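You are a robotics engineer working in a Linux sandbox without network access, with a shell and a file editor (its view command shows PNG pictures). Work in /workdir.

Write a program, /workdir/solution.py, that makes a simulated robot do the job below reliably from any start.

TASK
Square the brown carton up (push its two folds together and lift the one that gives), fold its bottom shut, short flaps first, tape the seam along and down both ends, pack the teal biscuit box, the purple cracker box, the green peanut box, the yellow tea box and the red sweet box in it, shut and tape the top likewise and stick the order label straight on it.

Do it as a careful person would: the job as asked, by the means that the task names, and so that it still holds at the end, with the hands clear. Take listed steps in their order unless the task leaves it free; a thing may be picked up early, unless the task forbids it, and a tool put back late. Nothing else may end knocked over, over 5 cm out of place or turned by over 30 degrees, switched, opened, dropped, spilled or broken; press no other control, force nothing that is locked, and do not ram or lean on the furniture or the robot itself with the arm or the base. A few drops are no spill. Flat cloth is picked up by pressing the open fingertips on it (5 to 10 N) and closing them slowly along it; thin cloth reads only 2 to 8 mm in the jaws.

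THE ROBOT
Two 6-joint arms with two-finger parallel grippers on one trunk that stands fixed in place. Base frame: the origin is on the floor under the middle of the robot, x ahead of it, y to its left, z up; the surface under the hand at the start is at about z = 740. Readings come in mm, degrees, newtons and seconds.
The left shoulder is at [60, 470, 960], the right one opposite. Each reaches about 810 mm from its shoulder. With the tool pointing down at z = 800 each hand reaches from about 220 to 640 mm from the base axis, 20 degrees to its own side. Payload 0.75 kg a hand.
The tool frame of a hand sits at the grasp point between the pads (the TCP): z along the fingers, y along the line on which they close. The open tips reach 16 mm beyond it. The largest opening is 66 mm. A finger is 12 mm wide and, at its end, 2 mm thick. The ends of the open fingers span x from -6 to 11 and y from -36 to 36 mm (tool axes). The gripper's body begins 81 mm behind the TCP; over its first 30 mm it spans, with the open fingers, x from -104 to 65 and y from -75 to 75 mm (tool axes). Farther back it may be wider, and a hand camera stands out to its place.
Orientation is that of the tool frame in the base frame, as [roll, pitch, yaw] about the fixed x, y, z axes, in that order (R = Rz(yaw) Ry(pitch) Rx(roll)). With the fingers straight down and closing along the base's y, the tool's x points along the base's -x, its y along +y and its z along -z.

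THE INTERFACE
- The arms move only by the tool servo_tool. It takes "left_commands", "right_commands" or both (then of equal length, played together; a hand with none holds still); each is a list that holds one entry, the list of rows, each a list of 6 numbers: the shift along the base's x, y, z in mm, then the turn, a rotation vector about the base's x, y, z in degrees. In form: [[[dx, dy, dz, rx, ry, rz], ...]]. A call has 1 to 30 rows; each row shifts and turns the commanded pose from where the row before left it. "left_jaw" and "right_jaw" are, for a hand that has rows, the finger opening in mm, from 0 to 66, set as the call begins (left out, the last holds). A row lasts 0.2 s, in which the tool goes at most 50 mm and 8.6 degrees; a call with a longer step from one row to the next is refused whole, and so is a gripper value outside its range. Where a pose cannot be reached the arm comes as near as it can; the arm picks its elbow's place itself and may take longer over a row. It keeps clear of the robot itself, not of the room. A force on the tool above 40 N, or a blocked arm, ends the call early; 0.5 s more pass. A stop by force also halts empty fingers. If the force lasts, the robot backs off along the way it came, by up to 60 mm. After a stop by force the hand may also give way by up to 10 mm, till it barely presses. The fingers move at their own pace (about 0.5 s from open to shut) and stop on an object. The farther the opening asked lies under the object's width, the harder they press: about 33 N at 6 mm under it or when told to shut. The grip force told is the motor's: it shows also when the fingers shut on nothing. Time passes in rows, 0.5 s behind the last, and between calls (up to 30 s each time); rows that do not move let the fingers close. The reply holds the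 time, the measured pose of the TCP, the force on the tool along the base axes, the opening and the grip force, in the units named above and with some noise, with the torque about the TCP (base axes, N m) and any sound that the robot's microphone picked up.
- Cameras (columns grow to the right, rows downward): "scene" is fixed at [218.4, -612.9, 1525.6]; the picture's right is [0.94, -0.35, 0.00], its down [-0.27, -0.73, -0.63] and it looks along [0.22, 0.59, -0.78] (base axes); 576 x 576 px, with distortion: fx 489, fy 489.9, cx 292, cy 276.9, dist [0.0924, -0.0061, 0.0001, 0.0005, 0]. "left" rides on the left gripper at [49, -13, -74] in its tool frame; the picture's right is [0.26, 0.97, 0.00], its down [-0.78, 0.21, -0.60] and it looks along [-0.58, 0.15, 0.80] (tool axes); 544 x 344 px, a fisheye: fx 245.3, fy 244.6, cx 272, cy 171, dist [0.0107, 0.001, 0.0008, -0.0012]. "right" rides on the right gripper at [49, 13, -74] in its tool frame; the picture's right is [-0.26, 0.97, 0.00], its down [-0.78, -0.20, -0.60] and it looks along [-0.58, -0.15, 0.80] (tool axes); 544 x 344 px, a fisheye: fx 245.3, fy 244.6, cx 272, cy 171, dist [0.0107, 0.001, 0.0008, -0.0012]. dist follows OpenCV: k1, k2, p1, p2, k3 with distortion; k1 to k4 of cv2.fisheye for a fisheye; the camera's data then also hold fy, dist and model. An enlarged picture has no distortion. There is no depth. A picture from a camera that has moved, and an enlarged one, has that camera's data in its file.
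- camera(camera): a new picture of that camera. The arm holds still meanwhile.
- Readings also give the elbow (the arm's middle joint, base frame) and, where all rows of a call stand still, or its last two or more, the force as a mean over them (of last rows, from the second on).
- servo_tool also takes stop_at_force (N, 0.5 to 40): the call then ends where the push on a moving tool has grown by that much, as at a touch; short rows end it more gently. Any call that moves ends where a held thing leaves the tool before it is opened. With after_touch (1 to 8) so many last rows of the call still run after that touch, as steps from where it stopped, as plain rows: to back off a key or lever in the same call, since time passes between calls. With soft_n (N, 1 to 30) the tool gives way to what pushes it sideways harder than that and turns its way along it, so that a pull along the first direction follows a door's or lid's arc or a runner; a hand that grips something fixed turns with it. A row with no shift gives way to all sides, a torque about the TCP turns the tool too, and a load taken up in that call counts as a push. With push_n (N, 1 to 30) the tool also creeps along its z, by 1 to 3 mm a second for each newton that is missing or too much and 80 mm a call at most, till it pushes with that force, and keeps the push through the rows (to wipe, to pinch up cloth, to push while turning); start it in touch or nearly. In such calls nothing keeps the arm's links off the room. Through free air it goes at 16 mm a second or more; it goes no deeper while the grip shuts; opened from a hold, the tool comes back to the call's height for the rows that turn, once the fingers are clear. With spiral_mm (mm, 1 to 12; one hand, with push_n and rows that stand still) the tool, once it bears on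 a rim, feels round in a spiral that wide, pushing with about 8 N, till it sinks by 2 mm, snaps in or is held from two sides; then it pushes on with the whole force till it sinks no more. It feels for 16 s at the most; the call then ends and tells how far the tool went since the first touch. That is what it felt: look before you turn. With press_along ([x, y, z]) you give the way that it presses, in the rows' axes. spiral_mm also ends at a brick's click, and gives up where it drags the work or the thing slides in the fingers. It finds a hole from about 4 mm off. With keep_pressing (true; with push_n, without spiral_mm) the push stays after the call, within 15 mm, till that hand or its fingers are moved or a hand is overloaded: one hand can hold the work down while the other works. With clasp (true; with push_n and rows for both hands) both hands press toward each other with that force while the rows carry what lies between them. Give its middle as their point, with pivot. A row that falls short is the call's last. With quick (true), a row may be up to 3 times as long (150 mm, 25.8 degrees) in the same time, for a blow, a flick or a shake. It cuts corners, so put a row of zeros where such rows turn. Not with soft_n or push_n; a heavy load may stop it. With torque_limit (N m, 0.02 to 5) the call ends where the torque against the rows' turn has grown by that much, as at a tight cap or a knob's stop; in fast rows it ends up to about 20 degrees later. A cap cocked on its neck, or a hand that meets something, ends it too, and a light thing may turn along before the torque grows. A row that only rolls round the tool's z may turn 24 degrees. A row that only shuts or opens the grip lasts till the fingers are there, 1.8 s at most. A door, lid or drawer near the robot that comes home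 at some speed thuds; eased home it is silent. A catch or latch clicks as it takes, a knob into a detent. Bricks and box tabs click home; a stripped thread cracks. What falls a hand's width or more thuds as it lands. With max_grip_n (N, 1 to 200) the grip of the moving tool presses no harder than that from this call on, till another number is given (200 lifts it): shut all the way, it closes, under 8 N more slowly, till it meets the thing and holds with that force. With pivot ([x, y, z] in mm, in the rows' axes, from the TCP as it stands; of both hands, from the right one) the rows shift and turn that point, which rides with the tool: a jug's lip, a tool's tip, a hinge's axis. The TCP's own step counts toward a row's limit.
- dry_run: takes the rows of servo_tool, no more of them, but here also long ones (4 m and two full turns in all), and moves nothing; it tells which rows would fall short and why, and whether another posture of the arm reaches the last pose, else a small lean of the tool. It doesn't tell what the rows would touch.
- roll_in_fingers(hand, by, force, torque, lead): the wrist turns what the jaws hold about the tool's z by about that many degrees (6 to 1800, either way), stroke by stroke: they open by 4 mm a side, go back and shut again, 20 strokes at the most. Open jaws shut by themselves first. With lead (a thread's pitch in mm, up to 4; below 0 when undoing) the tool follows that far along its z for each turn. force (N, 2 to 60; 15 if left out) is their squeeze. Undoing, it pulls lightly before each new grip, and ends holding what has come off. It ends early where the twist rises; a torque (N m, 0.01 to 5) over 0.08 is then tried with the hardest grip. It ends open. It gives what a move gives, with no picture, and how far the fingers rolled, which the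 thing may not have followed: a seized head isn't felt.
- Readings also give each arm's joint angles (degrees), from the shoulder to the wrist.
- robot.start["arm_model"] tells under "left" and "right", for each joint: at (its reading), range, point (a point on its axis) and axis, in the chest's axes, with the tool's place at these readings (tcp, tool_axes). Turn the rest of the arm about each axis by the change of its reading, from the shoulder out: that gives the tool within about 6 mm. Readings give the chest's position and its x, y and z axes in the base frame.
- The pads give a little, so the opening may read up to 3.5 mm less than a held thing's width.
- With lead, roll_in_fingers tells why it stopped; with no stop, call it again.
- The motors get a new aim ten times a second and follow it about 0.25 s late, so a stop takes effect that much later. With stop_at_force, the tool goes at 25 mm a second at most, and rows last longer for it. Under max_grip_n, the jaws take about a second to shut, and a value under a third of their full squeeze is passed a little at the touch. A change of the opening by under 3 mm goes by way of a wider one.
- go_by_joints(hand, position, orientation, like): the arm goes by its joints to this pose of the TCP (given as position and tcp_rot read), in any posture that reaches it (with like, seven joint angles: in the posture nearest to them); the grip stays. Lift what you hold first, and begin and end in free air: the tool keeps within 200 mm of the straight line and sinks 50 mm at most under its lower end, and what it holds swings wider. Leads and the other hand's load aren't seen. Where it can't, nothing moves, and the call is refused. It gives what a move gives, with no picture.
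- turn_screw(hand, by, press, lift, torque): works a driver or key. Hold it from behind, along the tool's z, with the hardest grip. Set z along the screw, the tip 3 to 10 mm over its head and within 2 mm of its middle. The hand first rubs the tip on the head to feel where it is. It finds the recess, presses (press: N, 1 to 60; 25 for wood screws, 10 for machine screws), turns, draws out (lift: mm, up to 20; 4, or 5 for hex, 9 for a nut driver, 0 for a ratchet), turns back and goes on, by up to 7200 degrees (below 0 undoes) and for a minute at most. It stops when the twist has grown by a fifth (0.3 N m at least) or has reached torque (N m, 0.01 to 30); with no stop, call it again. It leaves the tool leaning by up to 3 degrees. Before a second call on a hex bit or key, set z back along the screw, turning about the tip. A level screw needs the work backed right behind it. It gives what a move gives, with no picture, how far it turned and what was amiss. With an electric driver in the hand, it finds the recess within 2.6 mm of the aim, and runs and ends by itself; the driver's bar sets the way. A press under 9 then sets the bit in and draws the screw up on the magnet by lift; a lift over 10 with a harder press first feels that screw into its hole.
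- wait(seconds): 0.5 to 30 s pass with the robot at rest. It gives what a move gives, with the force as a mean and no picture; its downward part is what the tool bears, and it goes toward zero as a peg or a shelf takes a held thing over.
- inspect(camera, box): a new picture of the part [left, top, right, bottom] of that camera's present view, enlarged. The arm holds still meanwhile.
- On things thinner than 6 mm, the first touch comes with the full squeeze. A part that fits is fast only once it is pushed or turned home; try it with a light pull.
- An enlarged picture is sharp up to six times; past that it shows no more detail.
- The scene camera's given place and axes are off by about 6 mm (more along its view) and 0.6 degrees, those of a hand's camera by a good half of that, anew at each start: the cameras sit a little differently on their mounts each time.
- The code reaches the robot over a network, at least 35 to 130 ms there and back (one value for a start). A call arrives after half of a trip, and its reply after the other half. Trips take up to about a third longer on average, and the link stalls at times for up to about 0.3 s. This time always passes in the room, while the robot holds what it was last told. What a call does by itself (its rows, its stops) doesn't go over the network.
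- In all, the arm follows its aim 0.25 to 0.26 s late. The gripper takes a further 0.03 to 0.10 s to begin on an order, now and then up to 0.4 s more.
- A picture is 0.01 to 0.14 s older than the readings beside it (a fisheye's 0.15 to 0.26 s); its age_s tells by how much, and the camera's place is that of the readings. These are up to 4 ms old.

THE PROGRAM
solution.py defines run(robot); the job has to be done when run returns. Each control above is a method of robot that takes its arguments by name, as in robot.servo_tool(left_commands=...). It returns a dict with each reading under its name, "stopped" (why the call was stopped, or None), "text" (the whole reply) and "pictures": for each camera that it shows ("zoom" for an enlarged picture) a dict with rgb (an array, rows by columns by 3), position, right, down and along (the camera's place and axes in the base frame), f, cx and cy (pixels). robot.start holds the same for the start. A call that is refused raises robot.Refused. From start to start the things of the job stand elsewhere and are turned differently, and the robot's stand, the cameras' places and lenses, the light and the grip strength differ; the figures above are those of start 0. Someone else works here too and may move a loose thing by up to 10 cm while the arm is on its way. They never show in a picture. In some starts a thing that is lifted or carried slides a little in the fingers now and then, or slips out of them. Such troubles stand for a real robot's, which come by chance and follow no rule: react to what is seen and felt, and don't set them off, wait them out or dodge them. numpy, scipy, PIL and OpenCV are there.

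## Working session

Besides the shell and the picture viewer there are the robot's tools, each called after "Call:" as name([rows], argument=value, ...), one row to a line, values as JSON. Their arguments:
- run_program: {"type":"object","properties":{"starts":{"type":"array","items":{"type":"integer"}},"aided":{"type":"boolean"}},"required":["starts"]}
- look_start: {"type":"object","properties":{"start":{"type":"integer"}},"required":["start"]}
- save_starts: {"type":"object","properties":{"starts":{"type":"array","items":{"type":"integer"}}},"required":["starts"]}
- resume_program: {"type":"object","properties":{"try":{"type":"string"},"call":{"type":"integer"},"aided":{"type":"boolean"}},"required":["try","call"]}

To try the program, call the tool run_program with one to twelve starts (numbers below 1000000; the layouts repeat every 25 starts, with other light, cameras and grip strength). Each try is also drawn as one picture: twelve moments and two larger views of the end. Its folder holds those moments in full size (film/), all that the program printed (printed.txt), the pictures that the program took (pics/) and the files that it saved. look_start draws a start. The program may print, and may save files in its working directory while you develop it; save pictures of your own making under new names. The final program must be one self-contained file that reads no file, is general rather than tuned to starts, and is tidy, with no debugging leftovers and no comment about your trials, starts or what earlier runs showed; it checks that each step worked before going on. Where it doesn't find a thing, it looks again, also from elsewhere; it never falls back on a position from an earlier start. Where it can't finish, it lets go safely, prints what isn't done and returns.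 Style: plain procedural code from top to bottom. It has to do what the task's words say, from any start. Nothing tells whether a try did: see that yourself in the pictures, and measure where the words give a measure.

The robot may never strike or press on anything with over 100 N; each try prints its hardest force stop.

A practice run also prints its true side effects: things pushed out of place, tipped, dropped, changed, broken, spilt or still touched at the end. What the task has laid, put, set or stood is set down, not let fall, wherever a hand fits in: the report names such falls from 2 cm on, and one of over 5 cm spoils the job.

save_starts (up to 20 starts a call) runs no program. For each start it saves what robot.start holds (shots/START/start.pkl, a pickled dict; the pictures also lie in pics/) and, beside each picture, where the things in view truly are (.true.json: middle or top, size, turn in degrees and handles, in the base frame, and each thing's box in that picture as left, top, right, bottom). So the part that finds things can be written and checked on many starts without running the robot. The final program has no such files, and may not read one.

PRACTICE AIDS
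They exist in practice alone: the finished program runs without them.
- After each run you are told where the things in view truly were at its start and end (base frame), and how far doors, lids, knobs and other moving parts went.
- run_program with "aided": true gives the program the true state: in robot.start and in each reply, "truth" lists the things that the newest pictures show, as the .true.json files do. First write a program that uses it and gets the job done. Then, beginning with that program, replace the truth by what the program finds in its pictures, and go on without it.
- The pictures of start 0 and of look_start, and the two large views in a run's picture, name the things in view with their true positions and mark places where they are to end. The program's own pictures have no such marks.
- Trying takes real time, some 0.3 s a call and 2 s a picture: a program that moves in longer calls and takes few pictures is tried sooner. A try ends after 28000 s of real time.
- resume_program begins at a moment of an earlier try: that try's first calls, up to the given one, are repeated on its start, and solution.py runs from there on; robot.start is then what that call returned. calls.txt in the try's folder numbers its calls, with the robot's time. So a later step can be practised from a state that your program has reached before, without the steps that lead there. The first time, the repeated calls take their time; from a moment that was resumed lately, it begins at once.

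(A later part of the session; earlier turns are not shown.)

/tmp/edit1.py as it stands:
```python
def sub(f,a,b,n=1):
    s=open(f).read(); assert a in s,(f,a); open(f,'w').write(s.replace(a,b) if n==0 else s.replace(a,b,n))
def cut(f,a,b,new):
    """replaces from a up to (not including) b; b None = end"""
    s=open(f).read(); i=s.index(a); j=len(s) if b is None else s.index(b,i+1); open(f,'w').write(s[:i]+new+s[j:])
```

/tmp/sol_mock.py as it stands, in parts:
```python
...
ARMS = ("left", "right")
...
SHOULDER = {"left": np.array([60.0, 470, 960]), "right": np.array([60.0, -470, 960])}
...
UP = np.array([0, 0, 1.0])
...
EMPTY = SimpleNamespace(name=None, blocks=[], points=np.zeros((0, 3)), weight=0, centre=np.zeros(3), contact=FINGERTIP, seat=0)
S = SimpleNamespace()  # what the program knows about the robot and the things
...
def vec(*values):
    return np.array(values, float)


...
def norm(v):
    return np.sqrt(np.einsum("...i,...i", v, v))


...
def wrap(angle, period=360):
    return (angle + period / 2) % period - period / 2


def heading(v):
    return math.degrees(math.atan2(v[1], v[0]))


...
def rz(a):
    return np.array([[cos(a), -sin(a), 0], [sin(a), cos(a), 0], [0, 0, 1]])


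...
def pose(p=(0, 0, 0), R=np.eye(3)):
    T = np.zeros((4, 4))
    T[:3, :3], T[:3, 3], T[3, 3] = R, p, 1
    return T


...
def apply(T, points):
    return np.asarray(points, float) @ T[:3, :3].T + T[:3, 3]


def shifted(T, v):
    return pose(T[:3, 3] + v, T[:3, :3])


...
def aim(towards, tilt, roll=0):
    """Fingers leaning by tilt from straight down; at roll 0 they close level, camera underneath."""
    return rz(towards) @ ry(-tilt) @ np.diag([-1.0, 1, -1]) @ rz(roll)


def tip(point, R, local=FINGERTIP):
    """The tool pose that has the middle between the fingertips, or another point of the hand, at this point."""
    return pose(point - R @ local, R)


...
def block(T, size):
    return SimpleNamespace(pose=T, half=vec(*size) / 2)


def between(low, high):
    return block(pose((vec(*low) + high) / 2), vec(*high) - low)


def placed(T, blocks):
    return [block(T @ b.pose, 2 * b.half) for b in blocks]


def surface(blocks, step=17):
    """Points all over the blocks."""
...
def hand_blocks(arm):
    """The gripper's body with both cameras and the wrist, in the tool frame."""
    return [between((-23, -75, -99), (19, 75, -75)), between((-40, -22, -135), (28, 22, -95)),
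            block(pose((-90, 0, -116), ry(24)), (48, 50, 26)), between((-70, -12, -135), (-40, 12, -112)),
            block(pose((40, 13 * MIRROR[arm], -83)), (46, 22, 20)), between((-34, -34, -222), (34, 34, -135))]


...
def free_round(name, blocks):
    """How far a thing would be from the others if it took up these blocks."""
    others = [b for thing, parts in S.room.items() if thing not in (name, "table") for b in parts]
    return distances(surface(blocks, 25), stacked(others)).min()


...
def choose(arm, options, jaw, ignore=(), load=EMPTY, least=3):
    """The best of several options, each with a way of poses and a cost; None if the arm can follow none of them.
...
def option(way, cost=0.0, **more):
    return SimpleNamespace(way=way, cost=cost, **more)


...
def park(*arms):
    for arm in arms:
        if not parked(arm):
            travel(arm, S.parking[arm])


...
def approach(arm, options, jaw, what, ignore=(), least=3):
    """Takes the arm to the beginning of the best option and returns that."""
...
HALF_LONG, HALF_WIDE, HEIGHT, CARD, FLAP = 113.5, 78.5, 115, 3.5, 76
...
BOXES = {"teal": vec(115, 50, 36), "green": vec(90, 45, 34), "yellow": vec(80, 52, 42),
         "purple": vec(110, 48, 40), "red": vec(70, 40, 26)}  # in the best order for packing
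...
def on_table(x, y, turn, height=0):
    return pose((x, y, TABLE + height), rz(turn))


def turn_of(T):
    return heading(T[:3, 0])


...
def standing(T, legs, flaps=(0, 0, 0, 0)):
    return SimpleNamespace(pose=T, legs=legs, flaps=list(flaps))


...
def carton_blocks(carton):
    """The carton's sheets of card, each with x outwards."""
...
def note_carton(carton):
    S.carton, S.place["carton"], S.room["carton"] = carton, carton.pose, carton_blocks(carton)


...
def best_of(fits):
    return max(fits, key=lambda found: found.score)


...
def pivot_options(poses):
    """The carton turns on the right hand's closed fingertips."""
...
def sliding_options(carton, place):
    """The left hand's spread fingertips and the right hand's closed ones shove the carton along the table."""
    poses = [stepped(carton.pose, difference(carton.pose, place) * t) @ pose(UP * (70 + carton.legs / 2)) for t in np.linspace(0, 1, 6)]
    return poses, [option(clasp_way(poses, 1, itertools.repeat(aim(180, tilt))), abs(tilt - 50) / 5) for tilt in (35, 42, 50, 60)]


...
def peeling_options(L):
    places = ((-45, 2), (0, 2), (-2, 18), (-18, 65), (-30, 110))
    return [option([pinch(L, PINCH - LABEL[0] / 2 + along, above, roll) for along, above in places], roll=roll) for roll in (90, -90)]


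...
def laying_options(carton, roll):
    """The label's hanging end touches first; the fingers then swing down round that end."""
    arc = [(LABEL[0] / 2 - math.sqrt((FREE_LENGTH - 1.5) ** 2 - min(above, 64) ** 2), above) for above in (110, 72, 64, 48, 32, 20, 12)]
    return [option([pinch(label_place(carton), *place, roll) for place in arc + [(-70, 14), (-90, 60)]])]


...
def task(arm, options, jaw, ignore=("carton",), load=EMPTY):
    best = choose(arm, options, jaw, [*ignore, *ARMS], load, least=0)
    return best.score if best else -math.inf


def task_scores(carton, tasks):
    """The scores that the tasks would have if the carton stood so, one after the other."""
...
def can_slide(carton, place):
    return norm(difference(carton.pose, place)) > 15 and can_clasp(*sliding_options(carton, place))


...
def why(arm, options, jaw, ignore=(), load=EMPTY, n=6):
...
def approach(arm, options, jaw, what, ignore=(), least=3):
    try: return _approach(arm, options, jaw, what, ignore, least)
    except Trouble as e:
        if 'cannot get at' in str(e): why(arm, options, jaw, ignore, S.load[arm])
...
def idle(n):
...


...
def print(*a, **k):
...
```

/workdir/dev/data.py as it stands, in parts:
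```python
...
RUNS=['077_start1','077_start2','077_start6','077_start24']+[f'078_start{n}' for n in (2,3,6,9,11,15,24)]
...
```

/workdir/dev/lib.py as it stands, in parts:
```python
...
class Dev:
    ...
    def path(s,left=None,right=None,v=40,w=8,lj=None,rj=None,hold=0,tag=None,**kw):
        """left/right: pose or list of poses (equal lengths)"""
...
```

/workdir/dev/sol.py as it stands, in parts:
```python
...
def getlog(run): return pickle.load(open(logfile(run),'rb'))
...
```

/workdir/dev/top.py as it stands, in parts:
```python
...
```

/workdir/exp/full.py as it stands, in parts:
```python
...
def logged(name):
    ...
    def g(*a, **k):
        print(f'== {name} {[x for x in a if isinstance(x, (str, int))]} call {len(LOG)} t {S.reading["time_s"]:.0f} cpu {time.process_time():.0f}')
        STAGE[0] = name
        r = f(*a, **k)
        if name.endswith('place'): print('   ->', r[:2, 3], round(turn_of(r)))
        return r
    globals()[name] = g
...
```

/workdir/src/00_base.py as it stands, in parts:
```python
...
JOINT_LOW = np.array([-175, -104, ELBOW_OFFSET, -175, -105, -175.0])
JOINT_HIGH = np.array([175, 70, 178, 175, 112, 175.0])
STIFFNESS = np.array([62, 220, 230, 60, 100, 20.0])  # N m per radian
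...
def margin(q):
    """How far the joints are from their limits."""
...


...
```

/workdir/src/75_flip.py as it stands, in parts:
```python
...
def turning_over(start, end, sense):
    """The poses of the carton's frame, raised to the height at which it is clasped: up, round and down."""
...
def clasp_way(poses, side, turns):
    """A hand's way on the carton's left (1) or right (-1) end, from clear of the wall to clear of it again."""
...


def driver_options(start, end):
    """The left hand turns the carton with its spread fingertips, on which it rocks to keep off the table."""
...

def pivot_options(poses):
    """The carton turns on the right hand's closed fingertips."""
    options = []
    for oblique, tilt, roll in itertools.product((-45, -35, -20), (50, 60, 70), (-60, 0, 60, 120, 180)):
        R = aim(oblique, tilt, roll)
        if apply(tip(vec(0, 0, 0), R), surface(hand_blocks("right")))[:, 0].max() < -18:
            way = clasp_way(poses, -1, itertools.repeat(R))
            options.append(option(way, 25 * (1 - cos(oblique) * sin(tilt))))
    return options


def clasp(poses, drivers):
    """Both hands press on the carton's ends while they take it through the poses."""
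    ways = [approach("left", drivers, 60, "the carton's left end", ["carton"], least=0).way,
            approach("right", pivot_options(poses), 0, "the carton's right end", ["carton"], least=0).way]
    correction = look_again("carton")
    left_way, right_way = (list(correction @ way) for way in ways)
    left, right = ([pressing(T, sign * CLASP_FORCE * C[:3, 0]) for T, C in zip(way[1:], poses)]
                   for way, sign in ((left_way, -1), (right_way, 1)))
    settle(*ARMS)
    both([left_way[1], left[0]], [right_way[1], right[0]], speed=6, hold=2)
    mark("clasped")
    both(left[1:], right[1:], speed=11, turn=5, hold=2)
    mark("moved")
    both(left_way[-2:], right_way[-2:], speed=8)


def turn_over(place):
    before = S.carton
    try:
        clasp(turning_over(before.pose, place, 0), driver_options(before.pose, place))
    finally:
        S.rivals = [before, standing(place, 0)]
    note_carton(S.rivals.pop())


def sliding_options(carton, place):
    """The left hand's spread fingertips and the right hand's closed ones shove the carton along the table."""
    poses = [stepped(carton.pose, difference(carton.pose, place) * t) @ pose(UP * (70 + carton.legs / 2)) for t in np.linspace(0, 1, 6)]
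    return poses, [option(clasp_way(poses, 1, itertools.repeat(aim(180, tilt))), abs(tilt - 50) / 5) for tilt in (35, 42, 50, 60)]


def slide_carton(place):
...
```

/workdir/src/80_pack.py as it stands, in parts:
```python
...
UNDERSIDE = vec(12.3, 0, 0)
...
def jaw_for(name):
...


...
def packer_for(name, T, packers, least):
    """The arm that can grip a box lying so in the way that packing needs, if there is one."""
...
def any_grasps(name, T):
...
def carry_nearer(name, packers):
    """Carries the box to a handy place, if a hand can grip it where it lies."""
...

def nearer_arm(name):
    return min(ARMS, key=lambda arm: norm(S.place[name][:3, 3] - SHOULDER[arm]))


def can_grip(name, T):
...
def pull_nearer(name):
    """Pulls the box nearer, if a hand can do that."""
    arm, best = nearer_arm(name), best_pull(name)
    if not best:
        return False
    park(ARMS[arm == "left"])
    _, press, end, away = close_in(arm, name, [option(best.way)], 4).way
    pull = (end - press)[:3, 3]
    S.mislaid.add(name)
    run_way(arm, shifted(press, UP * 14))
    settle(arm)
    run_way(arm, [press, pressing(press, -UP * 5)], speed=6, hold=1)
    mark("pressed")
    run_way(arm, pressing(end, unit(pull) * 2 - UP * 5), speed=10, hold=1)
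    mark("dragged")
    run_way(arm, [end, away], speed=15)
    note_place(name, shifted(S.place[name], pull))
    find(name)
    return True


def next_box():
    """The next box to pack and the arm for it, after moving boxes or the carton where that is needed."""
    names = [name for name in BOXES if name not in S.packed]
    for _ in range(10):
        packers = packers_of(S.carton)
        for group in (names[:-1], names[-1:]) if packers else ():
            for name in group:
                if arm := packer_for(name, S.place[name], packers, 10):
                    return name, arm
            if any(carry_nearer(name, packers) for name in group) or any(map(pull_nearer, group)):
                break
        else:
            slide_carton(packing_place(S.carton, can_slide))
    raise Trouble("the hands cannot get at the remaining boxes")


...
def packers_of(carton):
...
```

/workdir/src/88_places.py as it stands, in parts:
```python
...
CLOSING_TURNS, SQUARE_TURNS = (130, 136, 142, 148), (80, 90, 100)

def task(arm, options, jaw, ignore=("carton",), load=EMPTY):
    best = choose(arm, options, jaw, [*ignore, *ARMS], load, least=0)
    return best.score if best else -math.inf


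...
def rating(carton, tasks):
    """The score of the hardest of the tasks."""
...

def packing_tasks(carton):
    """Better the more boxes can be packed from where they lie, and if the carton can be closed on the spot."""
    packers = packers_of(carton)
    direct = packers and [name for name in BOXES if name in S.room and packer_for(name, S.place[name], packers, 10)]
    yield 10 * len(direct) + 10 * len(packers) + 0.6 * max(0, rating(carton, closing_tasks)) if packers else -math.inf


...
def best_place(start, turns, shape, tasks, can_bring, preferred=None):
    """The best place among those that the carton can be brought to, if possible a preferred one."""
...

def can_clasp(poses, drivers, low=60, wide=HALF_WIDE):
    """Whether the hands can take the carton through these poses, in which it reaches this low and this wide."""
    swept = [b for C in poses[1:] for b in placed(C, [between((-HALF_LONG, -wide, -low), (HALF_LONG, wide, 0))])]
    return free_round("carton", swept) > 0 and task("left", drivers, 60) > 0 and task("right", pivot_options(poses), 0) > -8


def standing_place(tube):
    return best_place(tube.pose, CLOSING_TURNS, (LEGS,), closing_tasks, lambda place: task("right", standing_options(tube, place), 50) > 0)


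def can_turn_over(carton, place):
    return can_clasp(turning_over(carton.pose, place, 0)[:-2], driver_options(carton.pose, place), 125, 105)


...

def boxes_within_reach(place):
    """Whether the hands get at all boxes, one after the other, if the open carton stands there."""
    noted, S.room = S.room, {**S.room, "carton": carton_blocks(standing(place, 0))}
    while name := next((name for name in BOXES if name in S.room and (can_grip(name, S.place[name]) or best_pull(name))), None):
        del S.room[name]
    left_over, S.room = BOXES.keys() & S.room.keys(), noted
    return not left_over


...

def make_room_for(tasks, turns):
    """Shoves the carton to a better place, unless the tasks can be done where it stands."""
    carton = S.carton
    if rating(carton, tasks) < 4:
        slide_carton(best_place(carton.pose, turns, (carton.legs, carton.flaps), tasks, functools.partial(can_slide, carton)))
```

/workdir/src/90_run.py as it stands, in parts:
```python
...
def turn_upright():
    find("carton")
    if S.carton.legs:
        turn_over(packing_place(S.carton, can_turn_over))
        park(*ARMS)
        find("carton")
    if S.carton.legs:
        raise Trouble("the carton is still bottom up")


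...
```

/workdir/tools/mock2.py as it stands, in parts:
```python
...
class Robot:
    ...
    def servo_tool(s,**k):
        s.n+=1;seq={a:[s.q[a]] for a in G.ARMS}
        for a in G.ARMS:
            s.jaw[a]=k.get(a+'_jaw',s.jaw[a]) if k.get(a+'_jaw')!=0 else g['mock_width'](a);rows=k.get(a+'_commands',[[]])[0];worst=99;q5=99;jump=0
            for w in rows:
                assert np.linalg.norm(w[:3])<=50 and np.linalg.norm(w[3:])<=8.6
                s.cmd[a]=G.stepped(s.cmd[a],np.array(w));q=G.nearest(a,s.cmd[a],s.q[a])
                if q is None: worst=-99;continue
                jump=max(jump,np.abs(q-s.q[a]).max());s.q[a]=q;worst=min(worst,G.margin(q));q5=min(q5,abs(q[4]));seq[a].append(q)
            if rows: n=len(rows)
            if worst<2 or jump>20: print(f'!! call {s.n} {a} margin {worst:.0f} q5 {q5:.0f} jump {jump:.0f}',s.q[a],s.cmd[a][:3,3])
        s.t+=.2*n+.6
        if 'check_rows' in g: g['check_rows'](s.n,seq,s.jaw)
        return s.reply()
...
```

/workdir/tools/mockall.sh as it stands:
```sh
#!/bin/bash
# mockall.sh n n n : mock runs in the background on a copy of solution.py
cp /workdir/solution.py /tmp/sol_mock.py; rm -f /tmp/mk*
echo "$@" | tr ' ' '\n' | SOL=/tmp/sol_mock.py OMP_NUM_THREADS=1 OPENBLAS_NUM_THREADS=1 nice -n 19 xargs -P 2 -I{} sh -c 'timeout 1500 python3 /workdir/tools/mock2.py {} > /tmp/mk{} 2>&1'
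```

View /workdir/view/m.png

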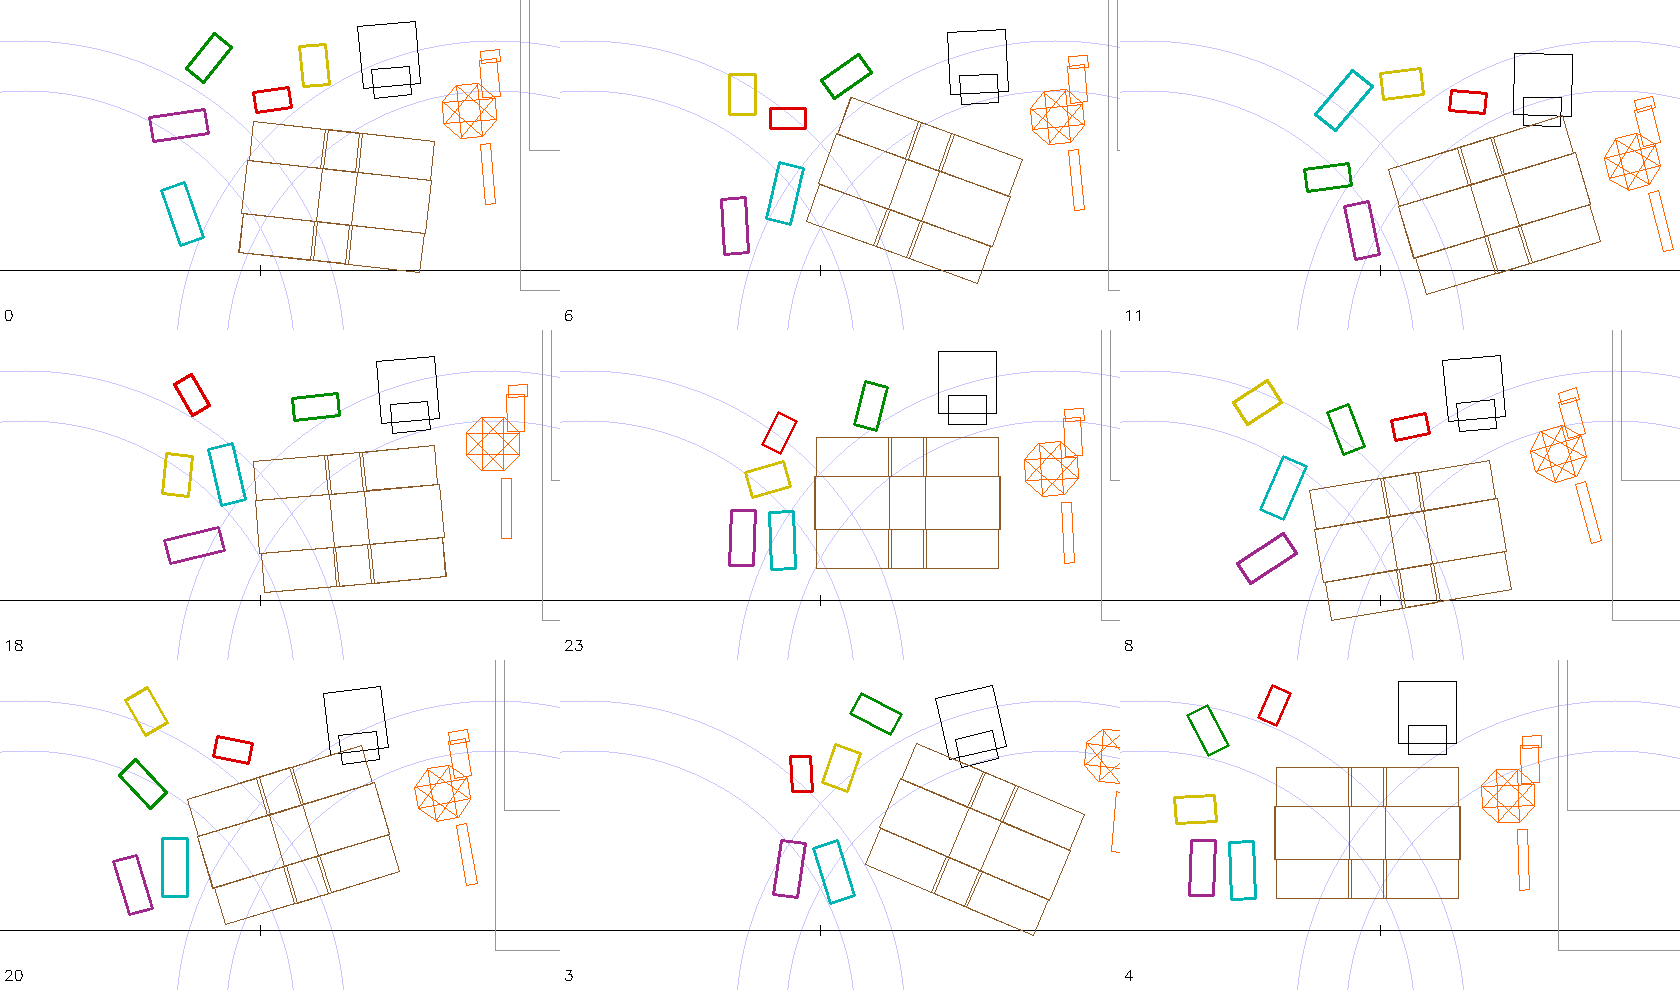

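```bash
cd /workdir; for n in 8 20; do grep -E "^==|->" /tmp/mm$n | grep -A1 best_place | cut -c4-50 | tr '\n' ';'; echo; done; cat > /tmp/v1.py <<'EOF'
import sys; sys.path.insert(0,'/workdir/dev')
from top import *
for n in (8,20):
    idle(n)
    for k in BOXES: del S.room[k]
    note_carton(standing(on_table(415,-50,142),0,[90]*4)); print(n,S.place['label'][:3,3],turn_of(S.place['label']))
    why('right',peeling_options(S.place['label']),24,('label','left'))
    for y in (-150,-110,-70,-30,10,50):
      for x in (375,415):
        o=f'{x} {y}: '
        for t in (80,90,100,110,120):
            c=standing(on_table(x,y,t),0,[90]*4); sc=list(task_scores(c,labelling_tasks)); o+=f"{sc[0]:.0f}/{sc[1]:.0f}/{[round(max(-9,task('right',laying_options(c,r),0))) for r in (90,-90)]}/{int(can_slide(S.carton,c.pose))}  "
        print(o)
EOF
cd dev; timeout 200 python3 /tmp/v1.py
```

```text
best_place [] call 29 t 62 cpu 2;-> [ 395. -110.] 142;;best_place [] call 115 t 303 cpu 12;-> [375. -10.] 80;;best_place [] call 206 t 521 cpu 42;-> [415. -50.] 148;;best_place [] call 301 t 764 cpu 51;recover [] call 301 t 764 cpu 64;best_place [] call 301 t 764 cpu 64;recover [] call 301 t 764 cpu 78;best_place [] call 301 t 764 cpu 78;recover [] call 301 t 764 cpu 91;best_place [] call 301 t 764 cpu 91;recover [] call 301 t 764 cpu 104;
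best_place [] call 38 t 79 cpu 4;-> [415. -90.] 142;;best_place [] call 122 t 312 cpu 12;-> [375. -10.] 90;;best_place [] call 236 t 549 cpu 41;-> [415. -50.] 148;;best_place [] call 329 t 780 cpu 48;recover [] call 329 t 780 cpu 61;best_place [] call 329 t 780 cpu 61;recover [] call 329 t 780 cpu 75;best_place [] call 329 t 780 cpu 75;recover [] call 329 t 780 cpu 89;best_place [] call 329 t 780 cpu 89;recover [] call 329 t 780 cpu 102;
8 [ 637. -191.  815.] 5.0
    0: ease 29 q [  37   23  101 -126   32 -145]..[  40   41  111 -106   40 -119] carton 2
    1: ease 29 q [  38   23  101 -125   32   35]..[  41   41  110 -105   40   60] carton -2
375 -150: 22/-inf/[28, 28]/1  25/-inf/[28, 28]/1  26/-inf/[28, 28]/1  20/-inf/[28, 27]/1  24/-inf/[28, 27]/1  
415 -150: 14/-inf/[28, 28]/1  18/-inf/[28, 28]/1  20/-inf/[28, 28]/1  19/-inf/[28, 27]/1  -inf/-inf/[28, 27]/1  
375 -110: 29/-inf/[28, 28]/1  29/-inf/[28, 28]/1  29/-inf/[28, 28]/1  30/-inf/[28, 27]/1  30/-inf/[28, 27]/1  
415 -110: 26/-inf/[28, 28]/1  27/-inf/[28, 28]/1  28/-inf/[28, 28]/1  28/-inf/[28, 27]/1  27/-inf/[28, 27]/1  
375 -70: 28/-inf/[28, 28]/1  29/-inf/[28, 28]/1  29/14/[28, 28]/1  30/14/[28, 28]/1  29/-inf/[28, 27]/1  
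415 -70: 29/-inf/[28, 28]/1  29/-inf/[28, 28]/1  29/-inf/[28, 28]/1  29/-inf/[28, 28]/1  30/-inf/[28, 27]/1  
375 -30: 28/28/[28, 28]/1  29/22/[28, 28]/1  29/28/[28, 28]/1  29/28/[28, 28]/1  28/28/[28, 27]/1  
415 -30: 28/15/[28, 28]/1  29/18/[28, 28]/1  29/25/[28, 28]/1  29/27/[28, 28]/1  28/26/[28, 27]/1  
375 10: 28/28/[28, 28]/1  28/28/[28, 28]/1  29/28/[28, 28]/1  29/28/[28, 28]/1  28/28/[28, 28]/1  
415 10: 28/28/[28, 28]/1  28/28/[28, 28]/1  29/28/[28, 28]/1  29/28/[28, 28]/1  28/28/[29, 28]/1  
375 50: 28/28/[28, 28]/1  28/28/[28, 28]/1  28/28/[28, 28]/1  29/28/[28, 28]/1  28/28/[28, 28]/1  
415 50: 28/28/[28, 28]/1  28/28/[28, 28]/1  28/28/[28, 28]/1  29/28/[28, 28]/1  28/28/[29, 28]/1  
20 [ 633. -195.  815.] 7.0
    0: ease 30 q [  36   21  104 -132   30 -141]..[  39   40  114 -111   40 -115] carton 3
    1: ease 30 q [  36   22  103 -131   30   38]..[  40   40  113 -110   40   64] carton -1
375 -150: 22/-inf/[28, 28]/1  25/-inf/[28, 28]/1  26/-inf/[28, 28]/1  20/-inf/[28, 27]/1  24/-inf/[28, 27]/1  
415 -150: 14/-inf/[28, 28]/1  18/-inf/[28, 28]/1  20/-inf/[28, 28]/1  19/-inf/[28, 27]/1  -inf/-inf/[28, 27]/1  
375 -110: 29/-inf/[28, 28]/1  29/-inf/[28, 28]/1  29/-inf/[28, 28]/1  30/-inf/[28, 27]/1  30/-inf/[28, 27]/1  
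415 -110: 26/-inf/[28, 28]/1  27/-inf/[28, 28]/1  28/-inf/[28, 28]/1  28/-inf/[28, 27]/1  27/-inf/[28, 27]/1  
375 -70: 28/12/[28, 28]/1  29/18/[28, 28]/1  29/15/[28, 28]/1  30/16/[28, 28]/1  29/16/[28, 27]/1  
415 -70: 29/-inf/[28, 28]/1  29/15/[28, 28]/1  29/15/[28, 28]/1  29/13/[28, 28]/1  30/-inf/[28, 27]/1  
375 -30: 28/28/[28, 28]/1  29/26/[28, 28]/1  29/28/[28, 28]/1  29/28/[28, 28]/1  28/28/[28, 27]/1  
415 -30: 28/21/[28, 28]/1  29/24/[28, 28]/1  29/28/[28, 28]/1  29/28/[28, 28]/1  28/28/[28, 27]/1  
375 10: 28/28/[28, 28]/1  28/28/[28, 28]/1  29/28/[28, 28]/1  29/28/[28, 28]/1  28/28/[28, 28]/1  
415 10: 28/28/[28, 28]/1  28/28/[28, 28]/1  29/28/[28, 28]/1  29/28/[28, 28]/1  28/28/[29, 28]/1  
375 50: 28/28/[28, 28]/1  28/28/[28, 28]/1  28/28/[28, 28]/1  29/28/[28, 28]/1  28/28/[28, 28]/1  
415 50: 28/28/[28, 28]/1  28/28/[28, 28]/1  28/28/[28, 28]/1  29/28/[28, 28]/1  28/28/[29, 28]/1  
```

```bash
cd /workdir; cat > /tmp/v1.py <<'EOF'
import sys; sys.path.insert(0,'/workdir/dev')
from top import *
for n in (8,):
    idle(n)
    for k in BOXES: del S.room[k]
    for t in (142,148,154):
        note_carton(standing(on_table(415,-50,t),0,[90]*4)); print(t)
        poses,dr=sliding_options(S.carton,on_table(415,10,110)); why('left',dr,60,('carton','right'),n=4); why('right',pivot_options(poses),0,('carton','left'),n=3)
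EOF
cd dev; timeout 200 python3 /tmp/v1.py
```

```text
142
    2: ease 29 q [ 36  21 115 -63 -29 -46]..[ 70  29 129  69 -19  36] 
    3: ease 38 q [ 34  25 119 -49 -43 -25]..[ 72  32 132  51 -37  20] 
    0: no path; reachable yyyyyyyy
    1: no path; reachable yyyyyyyy
    1: ease 11 q [  16   39   64   73   53 -153]..[  28   59  111  120   80 -123] label 11
    5: ease 6 q [20 37 43 49 45  3]..[28 64 97 73 89 10] label 8
    4: ease 10 q [16 39 64 73 53 26]..[ 27  60 112 120  80  57] table 3 label 2 gun 3
148
    3: ease 36 q [ 34  25 114 -49 -43 -33]..[ 76  34 132  66 -37  20] bench 13
    0: no path; reachable yyyyyyyy
    1: no path; reachable yyyyyyyy
    2: no path; reachable yyyyyyyy
    1: ease 3 q [  17   39   49   69   53 -153]..[  28   67  111  120   87 -116] label 5
    4: ease 3 q [17 39 49 69 53 26]..[ 27  67 112 120  87  64] table 3 label -1
    0: ease 7 q [ 18  35  50  61  41 -22]..[ 29  63 110 109  83   8] label -16
154
    2: ease 31 q [ 36  21 106 -63 -37 -59]..[ 77  34 129  95 -20  36] bench 11
    3: ease 34 q [ 34  25 109 -49 -45 -40]..[ 80  36 132  79 -38  20] bench 2
    0: no path; reachable yyyyyyyy
    1: no path; reachable yyyyyyyy
    1: ease -11 q [  18   39   20   68   53 -153]..[  28   81  111  120   96 -104] label 0
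    0: ease -5 q [ 19  35  26  59  41 -22]..[ 29  75 110 109  93  16] label -16
    4: ease -12 q [18 39 18 68 53 26]..[ 27  82 112 120  97  77] table 3 label -21
```

```bash
cd /workdir; cat > /tmp/p1.py <<'EOF'
exec(open('/tmp/edit1.py').read())
cut('src/75_flip.py','def pivot_options','def clasp(','''def pivot_options(poses, wall=math.inf):
    """The carton turns on the right hand's closed fingertips. The hand keeps off a wall that rises this far above them."""
    options = []
    for oblique, tilt, roll in itertools.product((-55, -45, -35, -20), (36, 50, 60, 70), (-60, 0, 60, 120, 180)):
        R = aim(oblique, tilt, roll)
        body = apply(tip(vec(0, 0, 0), R), surface(hand_blocks("right")))
        if R[0, 2] > 0.42 and body[body[:, 2] < wall + 15, 0].max(initial=-math.inf) < -18:
            options.append(option(clasp_way(poses, -1, itertools.repeat(R)), 25 * (1 - R[0, 2])))
    return options


''')
sub('src/75_flip.py','def clasp(poses, drivers):','def clasp(poses, drivers, pivots):')
sub('src/75_flip.py','approach("right", pivot_options(poses), 0,','approach("right", pivots, 0,')
sub('src/75_flip.py','''def turn_over(place):''','''def turning_options(carton, place):
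    poses = turning_over(carton.pose, place, 0)
    return poses, driver_options(carton.pose, place), pivot_options(poses)


def turn_over(place):''')
sub('src/75_flip.py','clasp(turning_over(before.pose, place, 0), driver_options(before.pose, place))','clasp(*turning_options(before, place))')
sub('src/75_flip.py','''    return poses, [option(clasp_way(poses, 1, itertools.repeat(aim(180, tilt))), abs(tilt - 50) / 5) for tilt in (35, 42, 50, 60)]
''','''    drivers = [option(clasp_way(poses, 1, itertools.repeat(aim(180, tilt))), abs(tilt - 50) / 5) for tilt in (35, 42, 50, 60)]
    return poses, drivers, pivot_options(poses, surface(carton_blocks(carton))[:, 2].max() - poses[0][2, 3])
''')
cut('src/88_places.py','def can_clasp','def standing_place','''def can_clasp(poses, drivers, pivots, low=60, wide=HALF_WIDE):
    """Whether the hands can take the carton through these poses, in which it reaches this low and this wide."""
    swept = [b for C in poses[1:] for b in placed(C, [between((-HALF_LONG, -wide, -low), (HALF_LONG, wide, 0))])]
    return free_round("carton", swept) > 0 and task("left", drivers, 60) > 0 and task("right", pivots, 0, least=3) > -8


''')
sub('src/88_places.py','''    return can_clasp(turning_over(carton.pose, place, 0)[:-2], driver_options(carton.pose, place), 125, 105)''','''    poses, drivers, pivots = turning_options(carton, place)
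    return can_clasp(poses[:-2], drivers, pivots, 125, 105)''')
sub('src/88_places.py','''load=EMPTY):
    best = choose(arm, options, jaw, [*ignore, *ARMS], load, least=0)''','''load=EMPTY, least=0):
    best = choose(arm, options, jaw, [*ignore, *ARMS], load, least)''')
cut('src/88_places.py','def boxes_within_reach','def make_room_for','''def boxes_beyond_reach(place):
    """The boxes that the hands do not get at, one after the other, if the open carton stands there."""
    noted, S.room = S.room, {**S.room, "carton": carton_blocks(standing(place, 0))}
    while name := next((name for name in BOXES if name in S.room and (can_grip(name) or best_pull(name))), None):
        del S.room[name]
    left_over, S.room = BOXES.keys() & S.room.keys(), noted
    return left_over


def reaching_tasks(carton):
    yield 16 + 2 * len(packers) if (packers := packers_of(carton)) else -math.inf
    beyond = boxes_beyond_reach(carton.pose)
    yield 20 - 4 * len(beyond) if len(beyond) + len(S.packed) < len(BOXES) else -math.inf


def packing_place(carton):
    return best_place(carton.pose, CLOSING_TURNS + SQUARE_TURNS, (0,), packing_tasks, functools.partial(can_turn_over, carton),
                      lambda place: not boxes_beyond_reach(place))


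def shove_for(tasks, turns):
    carton = S.carton
    slide_carton(best_place(carton.pose, turns, (carton.legs, carton.flaps), tasks, functools.partial(can_slide, carton)))


''')
cut('src/88_places.py','    carton = S.carton\n    if rating',None,'''    if rating(S.carton, tasks) < 4:
        shove_for(tasks, turns)
''')
sub('src/90_run.py','packing_place(S.carton, can_turn_over)','packing_place(S.carton)')
sub('src/80_pack.py','slide_carton(packing_place(S.carton, can_slide))','shove_for(reaching_tasks, (90, 115, 136))')
cut('src/80_pack.py','def nearer_arm','    _, press, end, away = close_in','''def can_grip(name):
    return any(choose(arm, any_grasps(name, S.place[name]), jaw_for(name), [name, *ARMS], least=5) for arm in ARMS)


@functools.cache
def within_reach(name, x, y, turn):
    """Whether a hand could grip the box there if nothing else were on the table."""
    grasps, things = any_grasps(name, on_table(x, y, turn, S.sizes[name][2] / 2)), [*BOXES, "carton", *ARMS]
    return any(choose(arm, grasps, jaw_for(name), things, least=5) for arm in ARMS)


def pulling_options(arm, name):
    """The fingers' undersides bear on a far edge of the box's top and pull it to where it can be gripped, or at least nearer."""
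    T, size = S.place[name], S.sizes[name]
    outwards, options = heading(T[:3, 3] - SHOULDER[arm]), []
    for side, slant, distance in itertools.product(range(4), (0, -18, 18, -35, 35), (45, 80, 120)):
        edge = T @ pose(R=rz(90 * side)) @ pose((size[side % 2] / 2, 0, size[2] / 2))
        pull = rz(turn_of(edge) + slant)[:, 0] * -distance
        before, after = (norm((T[:3, 3] + step - SHOULDER[arm])[:2]) for step in (0, pull))
        if abs(wrap(turn_of(edge) - outwards)) > 75 or before > 780 or after < 400:
            continue
        room = free_round(name, [block(shifted(T, pull * t), size) for t in (0.25, 0.5, 0.75, 1)])
        if room < 6 or not ((handy := within_reach(name, *np.round((T[:3, 3] + pull)[:2]), round(turn_of(T)))) or after < before - 35):
            continue
        cost = max(after - 540, 0) / 4 - min(room, 25) / 2 + distance / 20 + abs(slant) / 8 - 30 * handy
        for along, swing, tilt in itertools.product((0, -0.28, 0.28), (0, -20, 20), (38, 46, 54, 62)):
            press = tip(apply(edge, (0, along * size[1 - side % 2], 0)), aim(outwards + swing, tilt), UNDERSIDE)
            askew, end = abs(wrap(turn_of(edge) - outwards - swing)), shifted(press, pull)
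            if askew < 60:
                way = [shifted(press, UP * 40), press, end, shifted(end, UP * 50)]
                options.append(option(way, cost + askew / 10 + abs(along) * 12 + max(0, tilt - 50) / 2, arm=arm))
    return options


def best_pull(name):
    pulls = [best for arm in ARMS if (best := choose(arm, pulling_options(arm, name), 4, [name, *ARMS]))]
    return best_of(pulls) if pulls else None


def pull_nearer(name):
    """Pulls the box nearer, if a hand can do that."""
    if not (best := best_pull(name)):
        return False
    arm = best.arm
    park(ARMS[arm == "left"])
''')
sub('exp/full.py',"        r = f(*a, **k)\n        if name.endswith","        r = f(*a, **k)\n        if name == 'pull_nearer' and r: print('   -> pulled to', S.place[a[0]][:2, 3], round(turn_of(S.place[a[0]])))\n        if name.endswith")
EOF
python3 /tmp/p1.py; python3 tools/build.py exp/full.py; cat > tools/mres.sh <<'EOF'
for n in "$@"; do echo "-- $n: $(grep -v '^!!' /tmp/mk$n | grep -v 'mock ok' | cut -c1-150 | tail -4 | tr '\n' '|') $(grep -E '^== (slide|drag|clear_left|put_box)|pulled' /tmp/mm$n | awk '{print $2=="pulled"?"pull":$2}' | sort | uniq -c | tr -s ' \n' ' ')"; done
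EOF
chmod +x tools/mres.sh; sed -i 's/timeout 1500/timeout 400/' tools/mockall.sh; timeout 500 tools/mockall.sh 0 6 8 11; tools/mres.sh 0 6 8 11;  for n in 0 6; do grep -E "^==|->" /tmp/mm$n | sed -n '/turn_over/,/fold_short/p' | cut -c4-50 | sed 's/call.*cpu//' | head -44 | tr '\n' ';'; echo; done
```

```text
-- 0: end 1037.8 cpu 98 in smooth_label|  9 pull 5 put_box 2 slide_carton 
-- 6:   4 put_box 
-- 8: end 856.4 cpu 55 in smooth_label|  2 pull 2 slide_carton 
-- 11: end 940.0 cpu 67 in smooth_label|  1 drag_tube 2 pull 3 put_box 2 slide_carton 
turn_over []  68;pack_box []  69;pick_box ['right', 'teal']  7;put_box ['right', 'teal']  70;pick_box ['right', 'teal']  7;pack_box []  70;pull_nearer ['green']  71;pull_nearer ['yellow']  71;-> pulled to [ 626.5 -148. ] 5;pull_nearer ['green']  71;pull_nearer ['yellow']  71;-> pulled to [ 581.7 -151.9] 5;pull_nearer ['green']  72;pull_nearer ['yellow']  72;pull_nearer ['purple']  72;-> pulled to [484.6 155. ] 99;pull_nearer ['green']  73;pull_nearer ['yellow']  73;pull_nearer ['purple']  73;-> pulled to [477.5 199.4] 99;pull_nearer ['green']  75;pull_nearer ['yellow']  75;pull_nearer ['purple']  75;-> pulled to [433.1 192.4] 99;pull_nearer ['green']  76;pull_nearer ['yellow']  76;pull_nearer ['purple']  76;-> pulled to [426.  236.8] 99;pull_nearer ['green']  77;pull_nearer ['yellow']  77;pull_nearer ['purple']  77;-> pulled to [381.6 229.8] 99;pull_nearer ['green']  77;pull_nearer ['yellow']  77;pull_nearer ['purple']  77;-> pulled to [295.3 146.4] 99;pick_box ['right', 'purple'] ;put_box ['right', 'purple']  ;pick_box ['right', 'purple'] ;pack_box []  79;pull_nearer ['green']  79;pull_nearer ['yellow']  79;pull_nearer ['red']  80;-> pulled to [547.6 -56.3] 99;
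turn_over []  61;pack_box []  62;pick_box ['left', 'teal']  62;put_box ['left', 'teal']  62;pick_box ['right', 'teal']  6;pack_box []  63;pick_box ['left', 'yellow']  ;put_box ['left', 'yellow']  6;pick_box ['right', 'yellow'] ;pack_box []  64;pick_box ['left', 'purple']  ;put_box ['left', 'purple']  6;pick_box ['right', 'purple'] ;pack_box []  65;pull_nearer ['green']  65;pick_box ['left', 'red']  65;put_box ['left', 'red']  65;pull_nearer ['green']  65;pick_box ['right', 'red']  65;pack_box []  66;pull_nearer ['green']  66;best_place []  66;recover []  101;pack_box []  101;pull_nearer ['green']  101;best_place []  101;recover []  135;pack_box []  135;pull_nearer ['green']  135;best_place []  135;recover []  170;pack_box []  170;pull_nearer ['green']  170;best_place []  170;recover []  204;pack_box []  204;pull_nearer ['green']  204;best_place []  204;recover []  237;pack_box []  237;pull_nearer ['green']  237;best_place []  238;recover []  271;pack_box []  271;
```

```bash
cd /workdir; grep -A1 best_place /tmp/mm0 | grep -e '->' | tr '\n' ' '; grep -A1 best_place /tmp/mm6 | grep -e '->' | tr '\n' ' '; cat > /tmp/v1.py <<'EOF'
import sys; sys.path.insert(0,'/workdir/dev')
from top import *
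idle(6)
for k in BOXES:
    if k!='green': del S.room[k]
print(S.place['green'][:3,3],turn_of(S.place['green']))
note_carton(standing(on_table(395,90,90),0)); print(packers_of(S.carton))
for a in ARMS:
    o=pulling_options(a,'green'); print(a,len(o)); why(a,o,4,('green',*ARMS),n=4)
why('right',any_grasps('green',S.place['green']),65,('green',*ARMS),n=4)
for y in range(-150,131,40): print(y,[''.join(a[0] for a in packers_of(standing(on_table(x,y,t),0))) for x in (375,415) for t in (80,90,100,115,130,142)])
EOF
cd dev; timeout 200 python3 /tmp/v1.py
```

```text
   -> [ 415. -110.] 142    -> [ 395. -110.] 148    -> [ 395. -110.] 90    -> [ 415. -110.] 136    -> [ 415. -130.] 142    -> [ 415. -130.] 142 [627. -53. 757.] 126.0
['left']
left 504
    0: no path; reachable nnnn
    1: no path; reachable nnnn
    2: no path; reachable nnnn
    3: no path; reachable nnny
right 540
    19: ease 2 q [  40   52   49 -111   21   86]..[ 40  68  72 -76  22 124] 
    55: ease 2 q [  40   46   49 -124   21   86]..[ 40  68  84 -76  26 139] 
    91: ease 2 q [  40   41   49 -134   21   86]..[ 41  68  96 -76  30 150] 
    127: ease 2 q [  40   53   49 -108   21   86]..[ 41  68  71 -76  23 121] 
    0: no path; reachable nn
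    1: no path; reachable nn
    2: no path; reachable nn
    3: no path; reachable nn
-150 ['r', 'r', 'r', 'r', 'r', 'r', 'r', 'r', 'r', 'r', 'r', 'r']
-110 ['r', 'r', 'r', 'r', 'r', 'r', 'r', 'r', 'r', 'r', 'r', 'r']
-70 ['r', 'r', 'r', 'r', 'r', 'r', 'r', 'r', 'r', 'r', 'r', 'r']
-30 ['r', 'r', 'r', 'r', 'r', 'r', 'r', 'r', 'r', 'r', 'r', 'r']
10 ['l', 'lr', 'lr', 'r', 'r', 'r', 'l', '', '', '', 'r', 'r']
50 ['l', 'l', 'l', 'l', 'l', 'l', 'l', 'l', 'l', 'l', '', '']
90 ['l', 'l', 'l', 'l', 'l', 'l', 'l', 'l', 'l', 'l', 'l', 'l']
130 ['l', 'l', 'l', 'l', 'l', 'l', 'l', 'l', 'l', 'l', 'l', 'l']
```

```bash
cd /workdir; cat > /tmp/v1.py <<'EOF'
import sys; sys.path.insert(0,'/workdir/dev')
from data import *
for r in RUNS:
    st,log=getlog(r); print(r,*log[-1][3]['offset'].values(), [round(max(e[2][a+'_joint angles'][1] for e in log if 'left_position' in e[2]),1) for a in ARMS])
print([(j['range']) for j in st['arm_model']['right']['joints']] if 'joints' in st['arm_model']['right'] else st['arm_model']['right'])
EOF
cd dev; timeout 200 python3 /tmp/v1.py; cd ..; cat > /tmp/p1.py <<'EOF'
exec(open('/tmp/edit1.py').read())
sub('src/80_pack.py','''            if any(carry_nearer(name, packers) for name in group) or any(map(pull_nearer, group)):
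''','''            awkward = [name for name in group if not packer_for(name, S.place[name], ARMS, 10)]
            if (any(carry_nearer(name, packers) for name in group) or any(carry_nearer(name, ARMS) for name in awkward)
                    or any(map(pull_nearer, awkward))):
''')
sub('src/80_pack.py','(38, 46, 54, 62)','(38, 46, 54, 62, 69)')
sub('src/00_base.py','175, 70, 178','175, 72.5, 178')
sub('src/88_places.py','''    beyond = boxes_beyond_reach(carton.pose)
    yield 20 - 4 * len(beyond) if len(beyond) + len(S.packed) < len(BOXES) else -math.inf''','''    beyond = boxes_beyond_reach(carton.pose)
    yield 16 + 4 * bool(ready_for(packers)) - 4 * len(beyond) if len(beyond) + len(S.packed) < len(BOXES) else -math.inf''')
sub('src/88_places.py','''    yield 16 + 2 * len(packers) if (packers''','''    yield 20 if (packers''')
sub('src/88_places.py','''    direct = packers and [name for name in BOXES if name in S.room and packer_for(name, S.place[name], packers, 10)]
    yield 10 * len(direct) +''','''    yield 10 * len(ready_for(packers)) +''')
sub('src/88_places.py','''def packing_tasks''','''def ready_for(packers):
    return [name for name in BOXES if name in S.room and packer_for(name, S.place[name], packers, 10)]


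def packing_tasks''')
sub('tools/mock2.py','worst=min(worst,G.margin(q))','worst=min(worst,G.margin(q),72-q[1])')
EOF
python3 /tmp/p1.py; python3 tools/build.py exp/full.py;  timeout 500 tools/mockall.sh 0 6; tools/mres.sh 0 6;  for n in 0 6; do grep -E "^==|->" /tmp/mm$n | sed -n '/turn_over/,/fold_short/p' | cut -c4-50 | sed 's/call.*cpu//' | head -44 | tr '\n' ';'; echo; done; grep '!!' /tmp/mk0 /tmp/mk6
```

```text
077_start1 [ 1.4  0.1 -0.3 -0.8 -1.9  2.2] [ 0.6 -0.   0.1 -4.2  2.2  0. ] [64.5, 36.9]
077_start2 [-1.1  0.1 -0.5  4.3 -1.5 -1.2] [ 0.3  0.2 -0.4 -2.1  0.1 -1.5] [36.8, 37.2]
077_start6 [ 0.9  0.2  0.  -2.9  0.5  0.6] [-0.5  0.1  0.3  1.9 -0.5 -4.3] [65.2, 59.0]
077_start24 [-0.2  0.2 -0.  -0.8 -2.4  2.1] [ 0.2 -0.4  0.1 -0.7 -1.7 -0.8] [36.9, 57.2]
078_start2 [-1.1 -0.2 -0.2  4.3 -1.5 -1. ] [ 0.3  0.3 -0.5 -2.   0.1 -1.5] [58.9, 55.1]
078_start3 [-0.2 -0.4  0.3  0.8 -0.4  1.9] [ 0.5 -0.1 -0.2 -1.4  0.3 -0.8] [65.0, 37.0]
078_start6 [ 0.9  0.4 -0.  -3.   0.5  0.7] [-0.5 -0.   0.4  1.8 -0.5 -4.2] [64.0, 54.9]
078_start9 [ 1.2  0.5 -0.1 -2.9 -3.  -3.3] [ 0.4  0.5 -0.5 -1.8 -0.1  2.5] [48.0, 48.0]
078_start11 [-1.8  0.1 -0.2  5.9 -1.4 -0.6] [-1.   0.  -0.3  2.6 -0.3  0.8] [46.6, 36.7]
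078_start15 [ 0.2  0.4  0.6 -0.9  1.5 -2.2] [ 0.   0.2  0.5  1.   0.8 -5.1] [56.6, 41.2]
078_start24 [-0.1  0.2 -0.  -0.8 -2.4  2.2] [ 0.2 -0.3 -0.1 -0.7 -1.7 -0.9] [59.0, 63.2]
{'at': [61.67, 23.37, 0.0, 61.07, 0.07, 96.36, 61.4], 'range': [[-175.0, 175.0], [-104.0, 70.0], [0.0, 0.0], [2.0, 178.0], [-175.0, 175.0], [-105.0, 126.0], [-175.0, 175.0]], 'point': [[60.0, -470.0, -48.1], [60.0, -470.0, 0.0], [60.0, -470.0, 0.0], [142.4, -317.1, 251.8], [236.9, -141.9, 271.1], [284.1, -54.3, 280.8], [283.3, -55.5, 176.1]], 'axis': [[0.0, 0.0, 1.0], [-0.8802, 0.4746, 0.0], [0.0, 0.0, 0.0], [-0.8802, 0.4746, 0.0], [0.4723, 0.8761, 0.0968], [-0.8803, 0.4745, 0.0012], [-0.0077, -0.0119, -0.9999]], 'slides': [False, False, False, False, False, False, False], 'tcp': [282.7, -56.7, 81.1], 'tool_axes': [[-1.0, -0.004, 0.007], [-0.0041, 0.9999, -0.0118], [-0.0069, -0.0119, -0.9999]]}
-- 0: end 941.2 cpu 67 in smooth_label|  2 pull 4 put_box 2 slide_carton 
-- 6: end 986.8 cpu 152 in smooth_label|  2 pull 4 put_box 3 slide_carton 
turn_over []  47;pack_box []  48;pick_box ['left', 'teal']  49;put_box ['left', 'teal']  49;pick_box ['right', 'teal']  4;pack_box []  49;pick_box ['left', 'green']  4;put_box ['left', 'green']  50;pick_box ['right', 'green']  ;pack_box []  50;pick_box ['left', 'purple']  ;put_box ['left', 'purple']  5;pick_box ['right', 'purple'] ;pack_box []  51;pull_nearer ['yellow']  51;-> pulled to [ 614.5 -137.9] 5;pull_nearer ['yellow']  51;pull_nearer ['red']  51;-> pulled to [535.6 -18. ] 99;pull_nearer ['yellow']  52;pick_box ['left', 'red']  52;put_box ['left', 'red']  53;pull_nearer ['yellow']  53;pick_box ['right', 'red']  53;pack_box []  53;pull_nearer ['yellow']  53;best_place []  53;-> [ 415. -110.] 90;slide_carton []  55;pick_box ['right', 'yellow'] ;best_place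 []  55;-> [ 415. -110.] 136;slide_carton []  63;fold_short_flap [0]  64;
turn_over []  71;pack_box []  73;pick_box ['left', 'teal']  73;put_box ['left', 'teal']  73;pick_box ['right', 'teal']  7;pack_box []  74;pick_box ['left', 'yellow']  ;put_box ['left', 'yellow']  7;pick_box ['right', 'yellow'] ;pack_box []  75;pick_box ['left', 'purple']  ;put_box ['left', 'purple']  7;pick_box ['right', 'purple'] ;pack_box []  75;pull_nearer ['green']  75;pick_box ['left', 'red']  76;put_box ['left', 'red']  76;pull_nearer ['green']  76;pick_box ['right', 'red']  76;pack_box []  77;pull_nearer ['green']  77;best_place []  77;-> [415. -30.] 90;slide_carton []  138;pull_nearer ['green']  139;-> pulled to [612.3 -95.5] 126;pull_nearer ['green']  140;-> pulled to [ 541.8 -192.6] 126;pick_box ['right', 'green']  ;best_place []  141;-> [415. -30.] 148;slide_carton []  146;fold_short_flap [0]  147;
```

```bash
cd /workdir; cp -r src old/src_0435; (nohup tools/mockall.sh 1 2 3 4 5 7 9 10 12 13 14 15 16 17 18 19 20 21 22 23 24 8 11 >/dev/null 2>&1 &)
```

```text
(no output)
```

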